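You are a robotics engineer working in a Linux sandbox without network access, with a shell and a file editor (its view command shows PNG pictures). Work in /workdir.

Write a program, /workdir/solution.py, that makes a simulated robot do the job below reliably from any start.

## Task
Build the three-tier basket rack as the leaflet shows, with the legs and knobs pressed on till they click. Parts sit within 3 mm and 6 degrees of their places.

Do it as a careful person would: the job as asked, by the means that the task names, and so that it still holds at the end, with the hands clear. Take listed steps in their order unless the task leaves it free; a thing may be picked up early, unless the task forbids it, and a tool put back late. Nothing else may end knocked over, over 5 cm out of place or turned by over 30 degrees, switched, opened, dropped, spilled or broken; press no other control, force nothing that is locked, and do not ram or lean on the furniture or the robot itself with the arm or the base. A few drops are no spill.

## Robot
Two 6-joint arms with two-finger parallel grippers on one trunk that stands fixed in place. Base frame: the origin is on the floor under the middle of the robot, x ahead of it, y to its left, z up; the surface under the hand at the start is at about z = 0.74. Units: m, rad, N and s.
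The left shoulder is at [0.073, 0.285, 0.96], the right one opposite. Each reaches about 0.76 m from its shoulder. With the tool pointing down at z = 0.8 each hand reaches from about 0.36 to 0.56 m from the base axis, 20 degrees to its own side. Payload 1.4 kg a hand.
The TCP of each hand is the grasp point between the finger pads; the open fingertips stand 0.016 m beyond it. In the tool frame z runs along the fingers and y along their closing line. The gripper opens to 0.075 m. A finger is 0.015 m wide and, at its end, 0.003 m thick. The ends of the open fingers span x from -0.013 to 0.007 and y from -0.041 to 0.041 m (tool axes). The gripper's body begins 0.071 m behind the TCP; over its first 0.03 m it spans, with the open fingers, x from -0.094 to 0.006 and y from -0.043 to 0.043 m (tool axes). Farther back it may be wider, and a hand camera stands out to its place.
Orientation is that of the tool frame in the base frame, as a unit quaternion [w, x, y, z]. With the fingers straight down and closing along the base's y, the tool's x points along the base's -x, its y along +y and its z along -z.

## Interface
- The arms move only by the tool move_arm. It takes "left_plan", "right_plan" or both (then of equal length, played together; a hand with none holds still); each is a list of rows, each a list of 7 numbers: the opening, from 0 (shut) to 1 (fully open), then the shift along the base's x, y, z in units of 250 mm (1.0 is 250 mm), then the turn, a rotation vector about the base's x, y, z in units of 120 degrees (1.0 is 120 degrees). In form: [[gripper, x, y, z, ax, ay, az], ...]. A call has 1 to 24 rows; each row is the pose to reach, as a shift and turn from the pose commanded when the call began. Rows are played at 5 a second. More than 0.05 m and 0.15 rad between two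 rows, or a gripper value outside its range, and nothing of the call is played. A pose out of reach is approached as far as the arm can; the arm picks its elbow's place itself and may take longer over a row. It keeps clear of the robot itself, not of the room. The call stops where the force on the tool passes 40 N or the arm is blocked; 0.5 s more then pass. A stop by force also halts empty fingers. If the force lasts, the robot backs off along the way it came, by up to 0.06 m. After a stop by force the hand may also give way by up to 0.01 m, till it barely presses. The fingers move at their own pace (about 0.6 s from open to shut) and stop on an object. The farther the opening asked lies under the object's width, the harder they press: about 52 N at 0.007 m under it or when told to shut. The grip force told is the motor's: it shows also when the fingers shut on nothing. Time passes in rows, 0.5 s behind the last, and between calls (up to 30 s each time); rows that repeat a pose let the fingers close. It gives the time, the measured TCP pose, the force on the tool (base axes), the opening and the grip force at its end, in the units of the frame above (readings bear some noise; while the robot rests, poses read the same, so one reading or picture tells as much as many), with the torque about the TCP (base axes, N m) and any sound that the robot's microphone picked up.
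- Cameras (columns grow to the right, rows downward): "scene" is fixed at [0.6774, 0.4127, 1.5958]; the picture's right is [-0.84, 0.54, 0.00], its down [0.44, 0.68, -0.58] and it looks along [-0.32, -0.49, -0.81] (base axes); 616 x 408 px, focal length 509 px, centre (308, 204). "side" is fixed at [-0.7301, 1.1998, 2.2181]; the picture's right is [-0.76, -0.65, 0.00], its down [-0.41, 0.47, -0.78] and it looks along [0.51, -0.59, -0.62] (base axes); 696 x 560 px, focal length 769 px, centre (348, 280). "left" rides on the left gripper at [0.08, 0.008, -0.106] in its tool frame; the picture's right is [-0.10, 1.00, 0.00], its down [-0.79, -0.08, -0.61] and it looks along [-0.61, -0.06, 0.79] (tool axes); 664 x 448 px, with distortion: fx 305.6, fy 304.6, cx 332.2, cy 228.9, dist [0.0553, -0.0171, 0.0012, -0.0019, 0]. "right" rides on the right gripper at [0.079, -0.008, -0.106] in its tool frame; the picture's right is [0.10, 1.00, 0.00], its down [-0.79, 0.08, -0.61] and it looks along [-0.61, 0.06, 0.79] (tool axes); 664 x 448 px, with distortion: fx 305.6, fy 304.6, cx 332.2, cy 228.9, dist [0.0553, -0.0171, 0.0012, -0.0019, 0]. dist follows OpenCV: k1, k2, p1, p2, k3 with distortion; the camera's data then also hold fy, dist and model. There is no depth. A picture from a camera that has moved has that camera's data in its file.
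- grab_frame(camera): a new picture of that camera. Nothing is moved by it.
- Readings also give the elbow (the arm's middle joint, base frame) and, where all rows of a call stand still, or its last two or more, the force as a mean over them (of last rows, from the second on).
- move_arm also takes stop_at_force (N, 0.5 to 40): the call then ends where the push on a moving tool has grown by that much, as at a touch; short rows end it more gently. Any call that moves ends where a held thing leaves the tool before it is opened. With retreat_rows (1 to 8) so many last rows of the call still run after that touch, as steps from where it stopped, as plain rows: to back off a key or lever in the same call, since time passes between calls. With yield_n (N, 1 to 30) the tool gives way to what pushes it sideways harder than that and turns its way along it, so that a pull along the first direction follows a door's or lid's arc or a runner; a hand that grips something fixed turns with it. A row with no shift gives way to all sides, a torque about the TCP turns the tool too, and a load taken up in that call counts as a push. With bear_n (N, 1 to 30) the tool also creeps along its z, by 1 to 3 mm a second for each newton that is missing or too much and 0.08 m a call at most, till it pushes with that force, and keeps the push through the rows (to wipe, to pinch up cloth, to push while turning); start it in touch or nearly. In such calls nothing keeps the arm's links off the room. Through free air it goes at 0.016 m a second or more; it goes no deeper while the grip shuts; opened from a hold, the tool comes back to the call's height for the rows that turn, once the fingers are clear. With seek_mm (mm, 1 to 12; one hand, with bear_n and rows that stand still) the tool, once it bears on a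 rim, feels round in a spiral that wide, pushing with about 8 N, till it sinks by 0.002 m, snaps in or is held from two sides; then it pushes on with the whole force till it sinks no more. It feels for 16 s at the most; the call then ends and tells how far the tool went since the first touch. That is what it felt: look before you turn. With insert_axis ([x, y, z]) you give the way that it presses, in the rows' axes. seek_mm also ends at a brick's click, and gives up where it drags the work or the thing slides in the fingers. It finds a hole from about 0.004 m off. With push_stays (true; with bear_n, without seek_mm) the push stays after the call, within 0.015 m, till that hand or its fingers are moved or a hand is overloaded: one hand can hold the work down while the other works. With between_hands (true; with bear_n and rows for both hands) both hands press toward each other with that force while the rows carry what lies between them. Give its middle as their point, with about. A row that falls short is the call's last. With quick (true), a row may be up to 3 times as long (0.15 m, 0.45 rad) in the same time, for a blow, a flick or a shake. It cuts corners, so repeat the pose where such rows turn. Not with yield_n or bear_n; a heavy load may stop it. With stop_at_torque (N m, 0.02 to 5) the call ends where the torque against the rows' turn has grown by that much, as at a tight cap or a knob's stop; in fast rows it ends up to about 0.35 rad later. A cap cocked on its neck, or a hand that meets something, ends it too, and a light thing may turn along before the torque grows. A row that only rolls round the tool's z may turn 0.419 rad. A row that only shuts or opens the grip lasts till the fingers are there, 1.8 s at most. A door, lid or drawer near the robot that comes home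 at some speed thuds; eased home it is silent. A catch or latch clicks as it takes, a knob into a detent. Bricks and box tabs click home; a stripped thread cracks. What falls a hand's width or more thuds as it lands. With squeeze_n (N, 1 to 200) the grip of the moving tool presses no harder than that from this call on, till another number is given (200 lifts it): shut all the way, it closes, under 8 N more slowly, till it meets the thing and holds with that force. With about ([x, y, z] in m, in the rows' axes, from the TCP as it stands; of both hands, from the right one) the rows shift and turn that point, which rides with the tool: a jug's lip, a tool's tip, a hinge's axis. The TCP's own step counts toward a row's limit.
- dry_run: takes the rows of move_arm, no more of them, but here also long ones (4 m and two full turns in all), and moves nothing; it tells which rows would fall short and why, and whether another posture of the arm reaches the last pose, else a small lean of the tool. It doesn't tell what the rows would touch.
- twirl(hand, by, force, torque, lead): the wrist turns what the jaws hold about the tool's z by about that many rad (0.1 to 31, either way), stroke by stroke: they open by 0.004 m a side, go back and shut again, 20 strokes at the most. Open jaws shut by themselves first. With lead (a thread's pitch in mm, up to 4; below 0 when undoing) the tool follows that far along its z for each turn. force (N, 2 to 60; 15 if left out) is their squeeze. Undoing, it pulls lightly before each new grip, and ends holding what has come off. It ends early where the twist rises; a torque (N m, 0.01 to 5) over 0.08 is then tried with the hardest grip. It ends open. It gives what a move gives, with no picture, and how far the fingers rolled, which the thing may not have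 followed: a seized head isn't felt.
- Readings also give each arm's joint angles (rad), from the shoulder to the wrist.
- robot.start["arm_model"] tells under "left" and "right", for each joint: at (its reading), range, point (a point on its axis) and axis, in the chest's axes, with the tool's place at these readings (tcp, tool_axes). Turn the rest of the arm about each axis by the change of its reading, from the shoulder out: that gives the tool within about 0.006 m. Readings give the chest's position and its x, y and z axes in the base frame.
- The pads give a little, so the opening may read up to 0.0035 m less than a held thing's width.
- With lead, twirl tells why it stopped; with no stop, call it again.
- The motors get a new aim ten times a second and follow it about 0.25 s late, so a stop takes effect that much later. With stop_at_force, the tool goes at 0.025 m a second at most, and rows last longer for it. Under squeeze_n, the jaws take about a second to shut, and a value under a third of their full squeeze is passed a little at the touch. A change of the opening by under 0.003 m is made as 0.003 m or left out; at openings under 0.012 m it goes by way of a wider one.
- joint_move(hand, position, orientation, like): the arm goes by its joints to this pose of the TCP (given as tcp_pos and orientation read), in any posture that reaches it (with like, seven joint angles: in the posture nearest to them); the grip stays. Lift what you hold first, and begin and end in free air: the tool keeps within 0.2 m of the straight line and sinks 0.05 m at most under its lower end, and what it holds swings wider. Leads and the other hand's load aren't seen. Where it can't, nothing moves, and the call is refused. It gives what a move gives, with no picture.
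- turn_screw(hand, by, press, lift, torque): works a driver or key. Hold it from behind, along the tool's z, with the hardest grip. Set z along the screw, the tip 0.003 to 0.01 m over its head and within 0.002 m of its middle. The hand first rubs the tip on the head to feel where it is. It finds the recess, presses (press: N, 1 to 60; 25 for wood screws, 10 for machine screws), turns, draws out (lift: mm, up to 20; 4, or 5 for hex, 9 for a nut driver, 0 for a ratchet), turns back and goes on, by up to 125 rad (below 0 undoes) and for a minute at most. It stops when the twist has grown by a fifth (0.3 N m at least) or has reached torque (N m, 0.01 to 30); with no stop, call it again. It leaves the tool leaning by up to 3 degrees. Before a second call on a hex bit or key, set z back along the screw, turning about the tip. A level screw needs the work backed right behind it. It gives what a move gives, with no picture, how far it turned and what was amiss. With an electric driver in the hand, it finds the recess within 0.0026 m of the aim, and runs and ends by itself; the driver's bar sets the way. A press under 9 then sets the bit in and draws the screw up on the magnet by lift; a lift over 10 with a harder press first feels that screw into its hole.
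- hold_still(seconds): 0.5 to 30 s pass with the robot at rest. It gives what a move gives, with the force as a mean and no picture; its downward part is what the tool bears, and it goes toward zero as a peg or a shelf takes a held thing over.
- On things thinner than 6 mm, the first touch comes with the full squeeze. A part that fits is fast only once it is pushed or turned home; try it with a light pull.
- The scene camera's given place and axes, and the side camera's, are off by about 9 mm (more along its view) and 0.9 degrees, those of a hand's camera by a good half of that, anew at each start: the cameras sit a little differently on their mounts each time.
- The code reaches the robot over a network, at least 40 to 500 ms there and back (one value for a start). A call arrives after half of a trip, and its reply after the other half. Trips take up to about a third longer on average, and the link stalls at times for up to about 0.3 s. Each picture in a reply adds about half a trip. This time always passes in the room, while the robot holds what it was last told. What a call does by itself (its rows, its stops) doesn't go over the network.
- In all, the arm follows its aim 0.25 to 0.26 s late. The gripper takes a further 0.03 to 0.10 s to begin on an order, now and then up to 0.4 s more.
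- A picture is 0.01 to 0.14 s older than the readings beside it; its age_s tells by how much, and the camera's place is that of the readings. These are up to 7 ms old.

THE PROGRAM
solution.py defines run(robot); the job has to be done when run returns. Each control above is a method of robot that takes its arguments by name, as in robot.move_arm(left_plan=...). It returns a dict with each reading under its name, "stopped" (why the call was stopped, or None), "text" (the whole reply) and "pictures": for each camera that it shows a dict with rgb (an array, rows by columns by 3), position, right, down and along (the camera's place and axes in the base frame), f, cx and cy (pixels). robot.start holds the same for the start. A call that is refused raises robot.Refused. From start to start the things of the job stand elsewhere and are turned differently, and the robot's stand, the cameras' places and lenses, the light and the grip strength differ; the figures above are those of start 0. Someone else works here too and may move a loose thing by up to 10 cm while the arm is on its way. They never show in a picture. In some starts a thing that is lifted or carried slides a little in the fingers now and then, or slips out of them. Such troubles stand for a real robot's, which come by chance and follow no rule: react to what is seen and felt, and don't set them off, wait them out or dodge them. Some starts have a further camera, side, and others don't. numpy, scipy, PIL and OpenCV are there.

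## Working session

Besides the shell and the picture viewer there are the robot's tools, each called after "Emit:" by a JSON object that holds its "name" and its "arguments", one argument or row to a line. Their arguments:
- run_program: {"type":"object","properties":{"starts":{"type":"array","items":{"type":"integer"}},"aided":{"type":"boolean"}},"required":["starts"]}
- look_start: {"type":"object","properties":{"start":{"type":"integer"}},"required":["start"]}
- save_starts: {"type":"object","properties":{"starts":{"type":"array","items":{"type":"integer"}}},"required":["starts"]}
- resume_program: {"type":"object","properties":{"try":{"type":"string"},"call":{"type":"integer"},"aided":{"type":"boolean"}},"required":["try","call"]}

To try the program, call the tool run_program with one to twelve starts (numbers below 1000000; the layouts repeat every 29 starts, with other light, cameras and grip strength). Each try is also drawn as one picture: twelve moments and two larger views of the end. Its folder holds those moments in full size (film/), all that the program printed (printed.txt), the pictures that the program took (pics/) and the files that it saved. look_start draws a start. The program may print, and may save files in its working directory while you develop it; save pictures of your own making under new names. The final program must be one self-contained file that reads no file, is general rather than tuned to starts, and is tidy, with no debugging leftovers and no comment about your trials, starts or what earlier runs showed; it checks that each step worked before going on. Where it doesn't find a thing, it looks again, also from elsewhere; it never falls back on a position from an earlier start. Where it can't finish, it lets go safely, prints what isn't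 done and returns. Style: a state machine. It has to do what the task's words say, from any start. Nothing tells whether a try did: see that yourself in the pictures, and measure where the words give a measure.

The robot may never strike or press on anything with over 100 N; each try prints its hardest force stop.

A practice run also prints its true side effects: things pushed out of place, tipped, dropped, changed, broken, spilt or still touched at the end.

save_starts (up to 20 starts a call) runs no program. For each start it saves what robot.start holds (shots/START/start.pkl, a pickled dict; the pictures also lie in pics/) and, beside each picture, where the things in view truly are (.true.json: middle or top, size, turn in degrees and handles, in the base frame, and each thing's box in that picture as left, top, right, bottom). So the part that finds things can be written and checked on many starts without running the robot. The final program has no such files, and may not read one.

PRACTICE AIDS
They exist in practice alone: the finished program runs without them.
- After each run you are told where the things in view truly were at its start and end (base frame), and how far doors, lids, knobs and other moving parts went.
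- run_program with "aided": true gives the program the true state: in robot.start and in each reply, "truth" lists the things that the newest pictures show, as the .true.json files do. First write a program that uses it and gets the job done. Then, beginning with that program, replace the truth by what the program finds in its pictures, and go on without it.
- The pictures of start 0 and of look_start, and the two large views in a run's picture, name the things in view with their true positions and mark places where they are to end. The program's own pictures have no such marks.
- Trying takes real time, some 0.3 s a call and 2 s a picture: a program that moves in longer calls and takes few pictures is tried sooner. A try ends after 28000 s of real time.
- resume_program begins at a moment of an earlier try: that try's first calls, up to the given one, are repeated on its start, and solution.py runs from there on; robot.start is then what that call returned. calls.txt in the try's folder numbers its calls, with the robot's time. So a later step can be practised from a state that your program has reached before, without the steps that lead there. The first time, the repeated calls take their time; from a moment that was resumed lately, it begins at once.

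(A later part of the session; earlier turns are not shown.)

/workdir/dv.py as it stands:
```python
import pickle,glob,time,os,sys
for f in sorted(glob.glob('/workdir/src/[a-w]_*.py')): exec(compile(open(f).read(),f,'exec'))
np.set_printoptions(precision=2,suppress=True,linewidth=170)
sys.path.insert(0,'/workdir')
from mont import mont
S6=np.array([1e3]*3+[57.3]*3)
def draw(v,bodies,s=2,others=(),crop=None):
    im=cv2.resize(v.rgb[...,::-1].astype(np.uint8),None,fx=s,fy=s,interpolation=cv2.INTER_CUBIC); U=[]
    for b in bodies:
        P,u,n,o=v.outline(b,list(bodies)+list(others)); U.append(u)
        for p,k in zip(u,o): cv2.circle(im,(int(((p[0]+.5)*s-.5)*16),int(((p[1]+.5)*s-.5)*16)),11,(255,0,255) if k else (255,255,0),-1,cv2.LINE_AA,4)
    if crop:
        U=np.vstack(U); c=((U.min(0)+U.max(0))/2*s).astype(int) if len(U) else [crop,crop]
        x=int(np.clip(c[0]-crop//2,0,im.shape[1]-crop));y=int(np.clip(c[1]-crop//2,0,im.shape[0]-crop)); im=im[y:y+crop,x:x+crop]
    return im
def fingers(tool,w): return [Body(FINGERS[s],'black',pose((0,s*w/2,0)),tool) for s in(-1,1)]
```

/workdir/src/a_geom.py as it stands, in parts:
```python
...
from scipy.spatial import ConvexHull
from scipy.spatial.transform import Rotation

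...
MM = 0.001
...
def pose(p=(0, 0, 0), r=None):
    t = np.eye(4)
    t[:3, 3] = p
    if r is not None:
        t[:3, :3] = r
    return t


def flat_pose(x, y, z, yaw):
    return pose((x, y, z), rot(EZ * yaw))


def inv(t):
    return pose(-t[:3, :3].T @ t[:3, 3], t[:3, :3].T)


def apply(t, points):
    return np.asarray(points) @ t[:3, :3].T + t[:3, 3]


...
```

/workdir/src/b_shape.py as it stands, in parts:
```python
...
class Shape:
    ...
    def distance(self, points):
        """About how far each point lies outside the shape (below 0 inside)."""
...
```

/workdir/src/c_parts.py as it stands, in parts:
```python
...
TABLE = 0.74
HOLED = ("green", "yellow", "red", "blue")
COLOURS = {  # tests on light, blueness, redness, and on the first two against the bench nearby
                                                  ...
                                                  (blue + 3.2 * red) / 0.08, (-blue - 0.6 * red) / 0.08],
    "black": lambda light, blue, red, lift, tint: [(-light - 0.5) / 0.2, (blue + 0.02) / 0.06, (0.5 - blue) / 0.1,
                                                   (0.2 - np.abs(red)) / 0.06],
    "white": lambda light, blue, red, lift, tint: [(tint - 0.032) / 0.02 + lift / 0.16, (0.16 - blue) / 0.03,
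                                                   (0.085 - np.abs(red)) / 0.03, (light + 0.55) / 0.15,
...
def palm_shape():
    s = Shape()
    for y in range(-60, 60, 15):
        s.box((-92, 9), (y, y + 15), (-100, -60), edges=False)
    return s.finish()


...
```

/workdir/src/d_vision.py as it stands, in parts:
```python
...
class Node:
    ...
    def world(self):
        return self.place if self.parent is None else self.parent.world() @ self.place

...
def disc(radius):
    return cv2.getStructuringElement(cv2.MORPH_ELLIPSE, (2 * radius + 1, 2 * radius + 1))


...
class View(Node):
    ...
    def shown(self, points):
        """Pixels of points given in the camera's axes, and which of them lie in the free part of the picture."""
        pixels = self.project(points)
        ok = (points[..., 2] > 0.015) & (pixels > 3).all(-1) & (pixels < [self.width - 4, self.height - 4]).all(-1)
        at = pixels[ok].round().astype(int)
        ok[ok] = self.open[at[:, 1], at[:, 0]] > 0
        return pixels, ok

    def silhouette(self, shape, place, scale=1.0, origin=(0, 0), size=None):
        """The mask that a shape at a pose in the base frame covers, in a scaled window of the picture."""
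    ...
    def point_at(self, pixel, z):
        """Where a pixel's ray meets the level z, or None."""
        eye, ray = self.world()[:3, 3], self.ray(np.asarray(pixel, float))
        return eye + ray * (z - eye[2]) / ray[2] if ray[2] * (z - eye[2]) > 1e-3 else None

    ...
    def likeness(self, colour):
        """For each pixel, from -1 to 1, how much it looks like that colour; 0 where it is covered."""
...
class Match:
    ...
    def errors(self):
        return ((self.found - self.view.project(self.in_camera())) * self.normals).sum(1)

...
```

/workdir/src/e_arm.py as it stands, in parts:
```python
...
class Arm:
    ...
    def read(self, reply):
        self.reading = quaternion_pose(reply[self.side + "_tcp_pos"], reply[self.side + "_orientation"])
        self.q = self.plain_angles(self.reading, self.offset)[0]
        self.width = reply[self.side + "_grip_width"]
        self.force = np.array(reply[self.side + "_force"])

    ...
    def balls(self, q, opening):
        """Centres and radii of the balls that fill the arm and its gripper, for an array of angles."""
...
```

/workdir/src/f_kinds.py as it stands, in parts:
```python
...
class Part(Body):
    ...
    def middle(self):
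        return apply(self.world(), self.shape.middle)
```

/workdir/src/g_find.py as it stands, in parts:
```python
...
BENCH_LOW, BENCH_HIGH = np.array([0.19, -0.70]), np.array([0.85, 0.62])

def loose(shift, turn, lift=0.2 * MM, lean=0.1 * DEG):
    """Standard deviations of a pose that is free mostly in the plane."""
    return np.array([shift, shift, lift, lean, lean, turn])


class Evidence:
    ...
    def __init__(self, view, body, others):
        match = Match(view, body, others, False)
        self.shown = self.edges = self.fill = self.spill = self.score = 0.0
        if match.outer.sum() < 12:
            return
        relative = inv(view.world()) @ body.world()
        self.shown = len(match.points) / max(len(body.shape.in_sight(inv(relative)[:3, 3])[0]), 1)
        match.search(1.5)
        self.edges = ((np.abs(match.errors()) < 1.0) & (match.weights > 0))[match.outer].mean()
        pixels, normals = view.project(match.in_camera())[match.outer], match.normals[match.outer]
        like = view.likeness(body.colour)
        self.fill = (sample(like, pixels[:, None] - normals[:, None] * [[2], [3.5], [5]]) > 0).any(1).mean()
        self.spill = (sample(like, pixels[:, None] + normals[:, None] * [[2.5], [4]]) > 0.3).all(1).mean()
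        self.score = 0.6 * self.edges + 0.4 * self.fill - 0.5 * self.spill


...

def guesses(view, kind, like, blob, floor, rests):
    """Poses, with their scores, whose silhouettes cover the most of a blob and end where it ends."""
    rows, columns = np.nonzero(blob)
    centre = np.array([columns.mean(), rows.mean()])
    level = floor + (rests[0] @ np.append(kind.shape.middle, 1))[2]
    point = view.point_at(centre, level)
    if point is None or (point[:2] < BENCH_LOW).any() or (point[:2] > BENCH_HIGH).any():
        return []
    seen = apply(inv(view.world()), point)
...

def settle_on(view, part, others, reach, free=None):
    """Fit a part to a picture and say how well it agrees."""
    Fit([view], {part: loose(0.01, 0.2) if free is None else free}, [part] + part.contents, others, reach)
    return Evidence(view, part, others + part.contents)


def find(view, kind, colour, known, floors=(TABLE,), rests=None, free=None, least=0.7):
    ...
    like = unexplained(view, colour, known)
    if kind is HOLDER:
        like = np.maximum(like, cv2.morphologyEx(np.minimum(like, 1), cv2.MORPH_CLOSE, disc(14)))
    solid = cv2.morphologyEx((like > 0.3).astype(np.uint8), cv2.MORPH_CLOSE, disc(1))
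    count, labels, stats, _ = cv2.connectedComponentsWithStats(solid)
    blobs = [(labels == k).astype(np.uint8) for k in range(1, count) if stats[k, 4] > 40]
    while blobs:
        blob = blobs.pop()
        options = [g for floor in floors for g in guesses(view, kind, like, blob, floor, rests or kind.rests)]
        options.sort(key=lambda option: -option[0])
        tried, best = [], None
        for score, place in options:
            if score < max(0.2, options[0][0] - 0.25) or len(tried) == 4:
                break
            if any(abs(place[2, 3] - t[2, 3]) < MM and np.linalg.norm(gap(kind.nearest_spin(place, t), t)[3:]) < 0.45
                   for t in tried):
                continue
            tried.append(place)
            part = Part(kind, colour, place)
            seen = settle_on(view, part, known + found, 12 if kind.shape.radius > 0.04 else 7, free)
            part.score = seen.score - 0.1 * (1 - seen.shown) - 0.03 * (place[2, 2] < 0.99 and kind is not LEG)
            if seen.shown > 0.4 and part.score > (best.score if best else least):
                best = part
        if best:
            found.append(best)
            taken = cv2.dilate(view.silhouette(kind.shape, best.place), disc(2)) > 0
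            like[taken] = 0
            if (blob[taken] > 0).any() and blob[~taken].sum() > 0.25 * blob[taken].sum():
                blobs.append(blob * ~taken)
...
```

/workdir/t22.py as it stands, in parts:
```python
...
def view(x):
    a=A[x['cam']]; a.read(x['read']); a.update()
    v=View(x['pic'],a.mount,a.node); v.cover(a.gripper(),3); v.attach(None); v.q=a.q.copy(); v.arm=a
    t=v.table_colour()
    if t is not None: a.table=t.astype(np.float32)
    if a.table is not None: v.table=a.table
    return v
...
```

View /workdir/tmp/m.png

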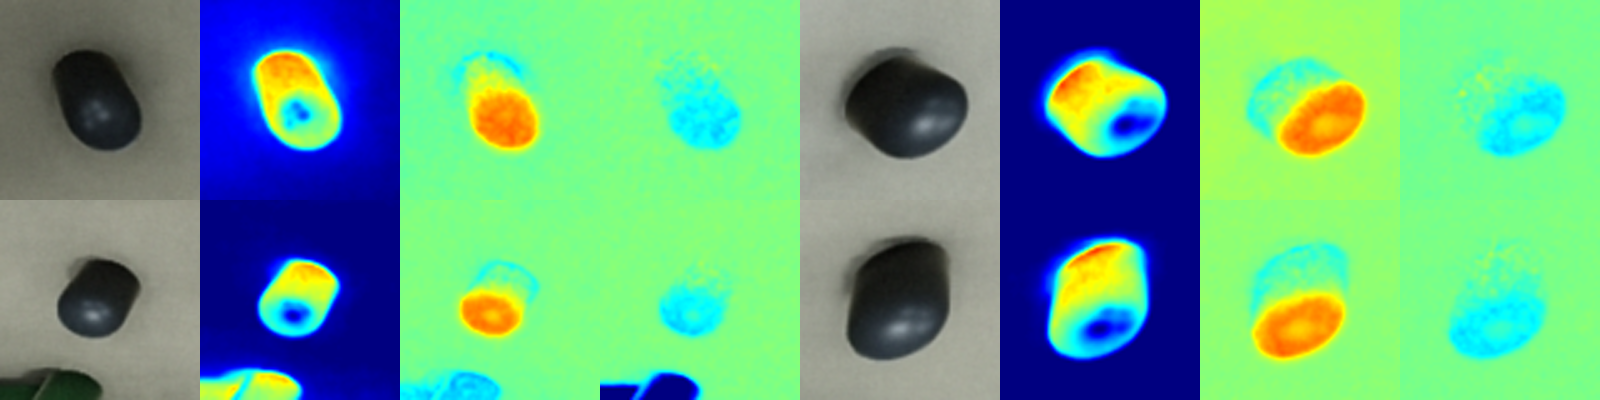

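```bash
cd /workdir && python3 - <<'E'
s=open('src/c_parts.py').read()
a=s.index('    "black": lambda'); b=s.index('    "white": lambda')
s=s[:a]+'''    "black": lambda light, blue, red, lift, tint: [(2.4 * np.clip(blue, 0, 0.25) - light - 0.85) / 0.2, (blue + 0.24) / 0.08,
                                                   (0.5 - blue) / 0.1, (0.21 - np.abs(red + 0.03)) / 0.06],
'''+s[b:]
s=s.replace('HOLED = ("green", "yellow", "red", "blue")','HOLED = ("green", "yellow", "red", "blue", "black")')
s=s.replace('''    for y in range(-60, 60, 15):
        s.box((-92, 9), (y, y + 15), (-100, -60), edges=False)''','''    for y in range(-52, 52, 13):
        s.box((-92, 9), (y, y + 13), (-100, -62), edges=False)''')
open('src/c_parts.py','w').write(s)
s=open('src/g_find.py').read()
a=s.index('def guesses'); b=s.index('def settle_on')
s=s[:a]+'''class Blob:
    """A patch of one colour, in a window of the picture that is scaled to suit a kind of part."""

    def __init__(self, view, kind, like, mask, floor):
        self.view, self.kind, self.floor = view, kind, floor
        rows, columns = np.nonzero(mask)
        self.centre = np.array([columns.mean(), rows.mean()])
        self.point = view.point_at(self.centre, floor + min(kind.shape.middle[2], 0.02))
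        if self.point is None or (self.point[:2] < BENCH_LOW).any() or (self.point[:2] > BENCH_HIGH).any():
            self.point = None
            return
        seen = apply(inv(view.world()), self.point)
        reach = kind.shape.radius * view.focus[0] * np.linalg.norm(seen) / seen[2] ** 2
        self.scale, self.rim = min(1.0, 36 / reach), disc(int(min(reach, 36) / 6) + 1)
        self.area = len(rows) * self.scale ** 2
        self.low = np.array([columns.min(), rows.min()]) - 1.5 * reach
        size = ((np.array([columns.max(), rows.max()]) + 1.5 * reach - self.low) * self.scale).astype(int)
        near = np.where(cv2.dilate(mask, disc(3)) > 0, like, np.minimum(like, 0))
        to_window = np.c_[np.eye(2) * self.scale, (0.5 - self.low) * self.scale - 0.5]
        self.like, self.unlike = (cv2.warpAffine(cv2.blur(np.maximum(sign * near, 0), (round(1 / self.scale),) * 2),
                                                 to_window, tuple(int(n) for n in size)) for sign in (1, -1))

    def drawn(self, place):
        return self.view.silhouette(self.kind.shape, place, self.scale, self.low, self.like.shape)

    def slid(self, place, start, end):
        """The pose slid along its floor as from one pixel to another."""
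        start, end = (self.view.point_at(pixel, self.point[2]) for pixel in (start, end))
        return None if start is None or end is None else pose(end - start) @ place

    def guess(self, rest, yaw):
        """The pose of this rest and yaw whose silhouette overlaps the patch best, and that overlap."""
        place = flat_pose(self.point[0], self.point[1], self.floor, yaw) @ rest
        for _ in range(2):
            mask = self.drawn(place)
            m = cv2.moments(mask * (self.like + self.unlike + 0.05))
            if m["m00"] < 3 or self.area < 0.15 * m["m00"]:
                return 0.0, place
            centre = self.low + np.array([m["m10"], m["m01"]]) / m["m00"] / self.scale
            place = self.slid(place, centre, self.centre)
            if place is None:
                return 0.0, place
        mask = self.drawn(place)
        wide = cv2.dilate(mask, self.rim)
        x, y, w, h = cv2.boundingRect(wide)
        if w < 3:
            return 0.0, place
        mask, wide = (a[y:y + h, x:x + w].astype(np.float32) for a in (mask, wide))
        inside, wrong, whole = (cv2.matchTemplate(a, b, cv2.TM_CCORR)
                                for a, b in ((self.like, mask), (self.unlike, mask), (self.like, wide)))
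        overlap = inside / (whole + wrong + 0.2 * (mask.sum() - inside - wrong) + 1)
        _, best, _, at = cv2.minMaxLoc(overlap)
        place = self.slid(place, self.centre, self.centre + (np.array(at) - [x, y]) / self.scale)
        return (0.0 if place is None else best), place

    def guesses(self, rests):
        if self.point is None:
            return []
        return [self.guess(rest, yaw) for rest in rests
                for yaw in np.arange(0, 2 * math.pi / (self.kind.fold if abs(rest[2, 2]) > 0.99 else 1), 15 * DEG)]


'''+s[b:]
s=s.replace("guesses(view, kind, like, blob, floor, rests or kind.rests)]","Blob(view, kind, like, blob, floor).guesses(rests or kind.rests)]")
s=s.replace("max(0.2, options[0][0] - 0.25)","max(0.4, options[0][0] - 0.15)")
s=s.replace('''        self.edges = ((np.abs(match.errors()) < 1.0) & (match.weights > 0))[match.outer].mean()
''','''        self.edges = np.average((np.abs(match.errors()) < 1.0) & (match.weights > 0), weights=0.4 + 0.6 * match.outer)
''')
s=s.replace("- 0.03 * (place[2, 2] < 0.99 and kind is not LEG)","- 0.06 * (abs(place[2, 2] - kind.rests[0][2, 2]) > 0.1)")
open('src/g_find.py','w').write(s)
E
python3 t22.py 7 | tail -12
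```

```text
7 1.7 ['basket:0.88', 'basket:0.90', 'basket:0.71', 'divider:0.74 0.62', 'leg:0.72 0.64', 'knob:1.00 0.78 0.62']
36 1.5 ['basket:0.87', 'cup:0.55', 'leg:0.86', 'knob:0.96 0.74']
20 0.9 ['basket:0.84', 'basket:0.51', 'basket:0.91', 'cup:0.84', 'knob:0.61']
5 0.5 ['basket:0.91', 'knob:0.94']
54 1.9 ['basket:0.88', 'basket:0.94', 'cup:0.94 0.69', 'leg:0.94 0.92 0.82', 'knob:1.00 0.97 0.96']
16 0.5 ['basket:0.83', 'leg:0.69', 'knob:0.72']
29 2.1 ['basket:0.82', 'basket:0.76', 'holder:0.90', 'cup:0.93 0.91', 'knob:1.00 0.98 0.92 0.62']
52 0.4 ['basket:0.89', 'divider:0.64']
40 2.4 ['basket:0.92', 'basket:0.85', 'holder:0.87', 'cup:0.92 0.91', 'divider:0.51', 'leg:0.97 0.88 0.87 0.83 0.77 0.58', 'knob:0.94 0.68 0.53']
60 2.3 ['basket:0.80', 'divider:0.54 0.53', 'leg:0.97 0.93 0.92 0.86 0.71 0.65 0.61 0.61 0.56', 'knob:1.00 0.88 0.79 0.72 0.58']
31 0.6 ['basket:0.82', 'leg:0.70']
13 1.7 ['basket:0.87', 'basket:0.85', 'basket:0.90', 'cup:0.92 0.74', 'leg:0.53', 'knob:0.96 0.92 0.71']
```

View /workdir/tmp/m.png

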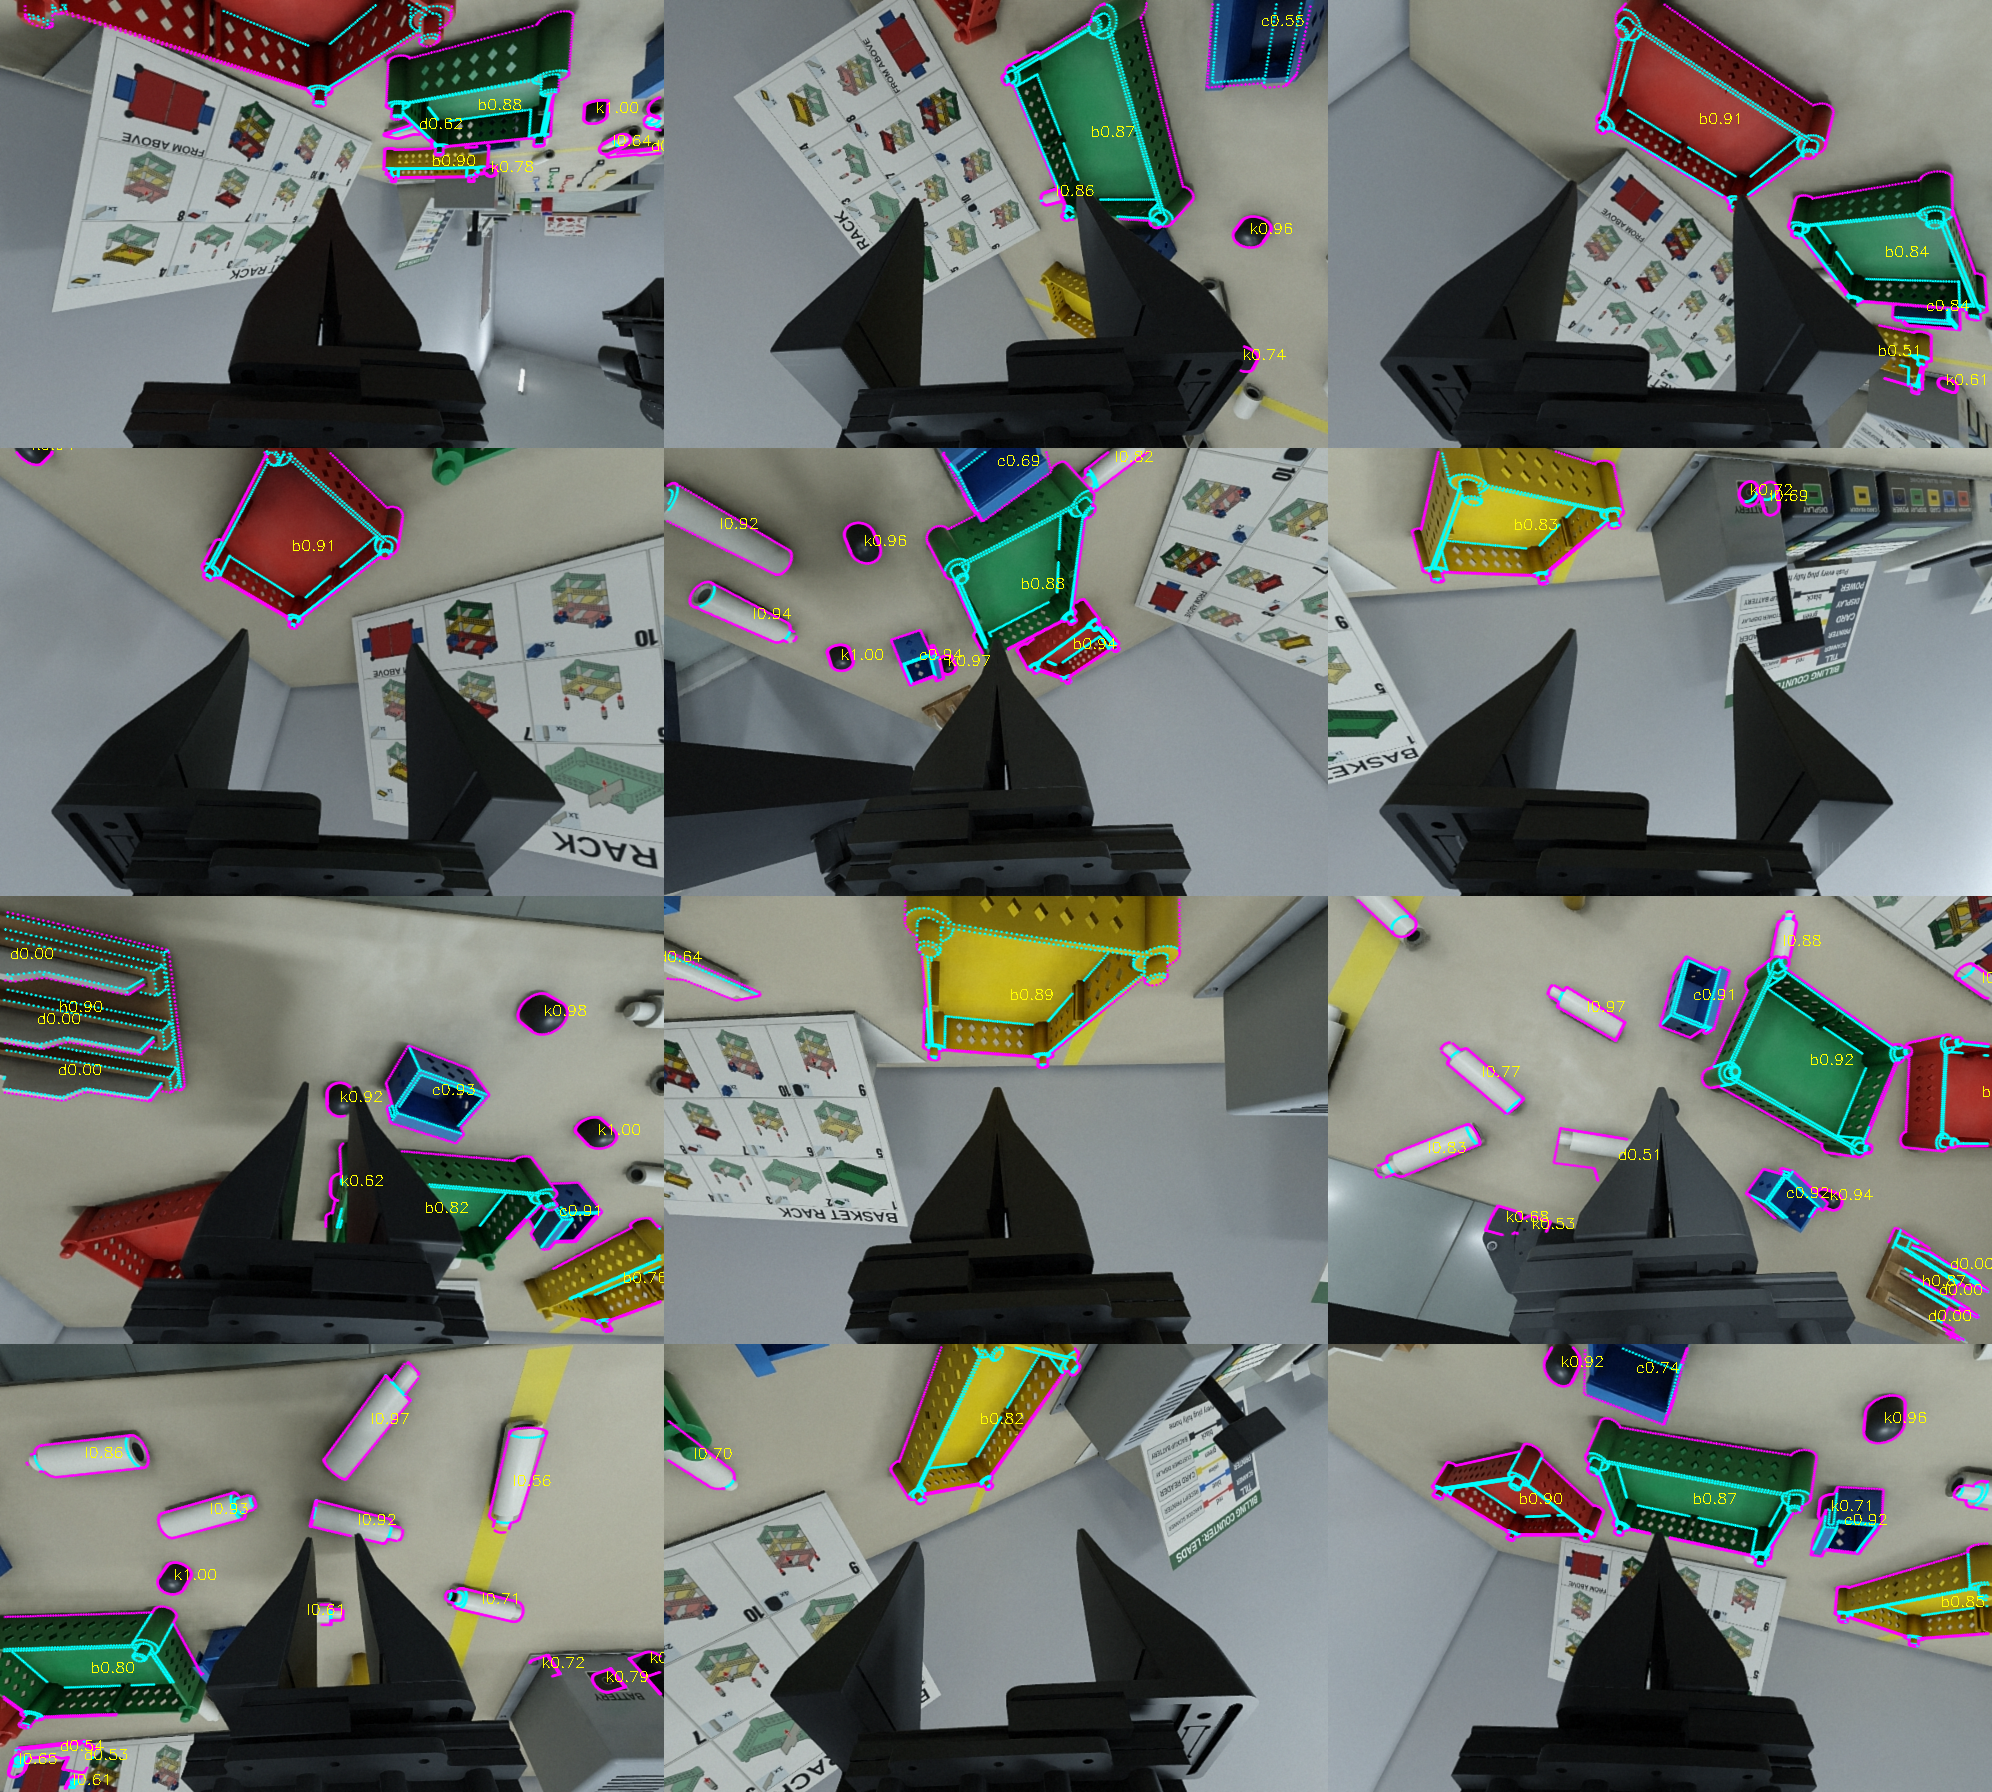

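```bash
cd /workdir && sed -i 's/def loose(shift, turn, lift=0.2 \* MM, lean=0.1 \* DEG)/def loose(shift, turn, lift=0.7 * MM, lean=0.2 * DEG)/' src/g_find.py && cat > src/h_world.py <<'E'


# ---------------------------------------------------------------- what is known of the bench

CELL = 0.01
FAR = 0.04
PADDING = np.concatenate([np.where(HAND[:, 4] == 0, 3 * MM, 0), np.full(len(LINK_RADII), 6 * MM)])


class World:
    """The parts found so far, and the space over the bench that no camera has yet seen to be empty."""

    def __init__(self, arms):
        self.arms = arms
        self.parts = []
        xs, ys = (np.arange(low, high + CELL / 2, CELL) for low, high in zip(BENCH_LOW, BENCH_HIGH))
        self.cells = np.stack(np.meshgrid(xs, ys, TABLE + CELL * np.arange(19), indexing="ij"), -1)
        self.unknown = np.ones(self.cells.shape[:3], bool)
        self.field = None

    def bodies(self):
        return [body for part in self.parts for body in [part] + part.contents]

    def standing(self):
        """The bodies that no hand holds."""
        return [body for body in self.bodies() if all(body is not arm.held for arm in self.arms)]

    def remove(self, part):
        for group in [self.parts] + [other.contents for other in self.parts]:
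            if part in group:
                group.remove(part)

    def carve(self, view):
        """Whatever lies between the camera and the bench or a known part is empty."""
        plain = (np.maximum(view.likeness("bench"), view.likeness("yellow")) > 0).astype(np.uint8)
        plain = cv2.morphologyEx(plain, cv2.MORPH_OPEN, disc(2))
        for body in self.standing():
            if body.middle()[2] < TABLE + 0.06:
                plain |= cv2.dilate(view.silhouette(body.shape, body.world()), disc(3))
        plain = cv2.morphologyEx(plain, cv2.MORPH_CLOSE, disc(4))
        eye, cells = view.world()[:3, 3], self.cells[self.unknown]
        pixels, ok = view.shown(apply(inv(view.world()), cells))
        ok &= eye[2] - cells[:, 2] > 0.35 * np.linalg.norm(cells - eye, axis=1)
        at = pixels[ok].round().astype(int)
        ok[ok] = plain[at[:, 1], at[:, 0]] > 0
        self.unknown[self.unknown] = ~ok
        self.field = None

    def foreign(self, points):
        """How far points lie from anything unknown that stands on the bench."""
        if self.field is None:
            solid = np.logical_and.accumulate(self.unknown, 2)
            solid[..., :2] &= solid[..., 2:3]
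            solid = ndimage.binary_opening(solid, np.ones((2, 2, 1)))
            solid[:3] = False
            padded = np.pad(solid, ((5, 5), (5, 5), (0, 5)))
            self.field = (ndimage.distance_transform_edt(~padded) - ndimage.distance_transform_edt(padded)) * CELL
        index = (points - self.cells[0, 0, 0]) / CELL + [5, 5, 0]
        return ndimage.map_coordinates(self.field, index.T, order=1, mode="nearest") - 0.4 * CELL

    def bare(self, points):
        """Whether the bench has been seen under each point."""
        index = ((points[..., :2] - BENCH_LOW) / CELL).round().astype(int)
        inside = ((index >= 0) & (index < self.unknown.shape[:2])).all(-1)
        index = np.where(inside[..., None], index, 0)
        return inside & ~self.unknown[index[..., 0], index[..., 1], 0]

    def room(self, centres, radii, skip=(), arms=(), table=True):
        """For each set of balls, how far it is from touching anything, up to FAR."""
        points, sizes = centres.reshape(-1, 3), np.broadcast_to(radii, centres.shape[:-1]).ravel()
        room = np.minimum(self.foreign(points) - sizes, FAR)
        if table:
            room = np.minimum(room, points[:, 2] - TABLE - sizes)
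        near = points[:, 0] - sizes < TRUNK.high[0] + FAR
        near &= sizes < 0.05
        room[near] = np.minimum(room[near], TRUNK.distance(points[near]) - sizes[near] - 5 * MM)
        low, high = points.min(0) - sizes.max() - FAR, points.max(0) + sizes.max() + FAR
        for body in self.standing():
            middle = body.middle()
            if body in skip or (middle + body.shape.radius < low).any() or (middle - body.shape.radius > high).any():
                continue
            local = apply(inv(body.world()), points)
            near = np.maximum(body.shape.low - local, local - body.shape.high).max(1) - sizes < room
            room[near] = np.minimum(room[near], body.shape.distance(local[near]) - sizes[near])
        for arm in arms:
            others, other_sizes = arm.filled(arm.q, arm.opening, None if arm.held in skip else arm.held)
            room = np.minimum(room, ball_room(points, others, other_sizes) - sizes)
        return room.reshape(centres.shape[:-1]).min(-1)


def ball_room(points, centres, radii):
    """How far each point lies outside all of these balls."""
    room = np.full(len(points), 1.0)
    near = np.flatnonzero(((points > centres.min(0) - 0.15) & (points < centres.max(0) + 0.15)).all(1))
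    for chunk in np.array_split(near, len(near) // 4000 + 1):
        room[chunk] = (cdist(points[chunk], centres) - radii).min(1)
    return room
E
sed -i 's/^from scipy.spatial.transform import Rotation/from scipy.spatial.distance import cdist\nfrom scipy.spatial.transform import Rotation/' src/a_geom.py; sed -n 1,12p src/a_geom.py
```

```text
import math

import cv2
import numpy as np
from scipy import ndimage
from scipy.spatial import ConvexHull
from scipy.spatial.distance import cdist
from scipy.spatial.transform import Rotation

cv2.setNumThreads(1)
MM = 0.001
DEG = math.pi / 180
```

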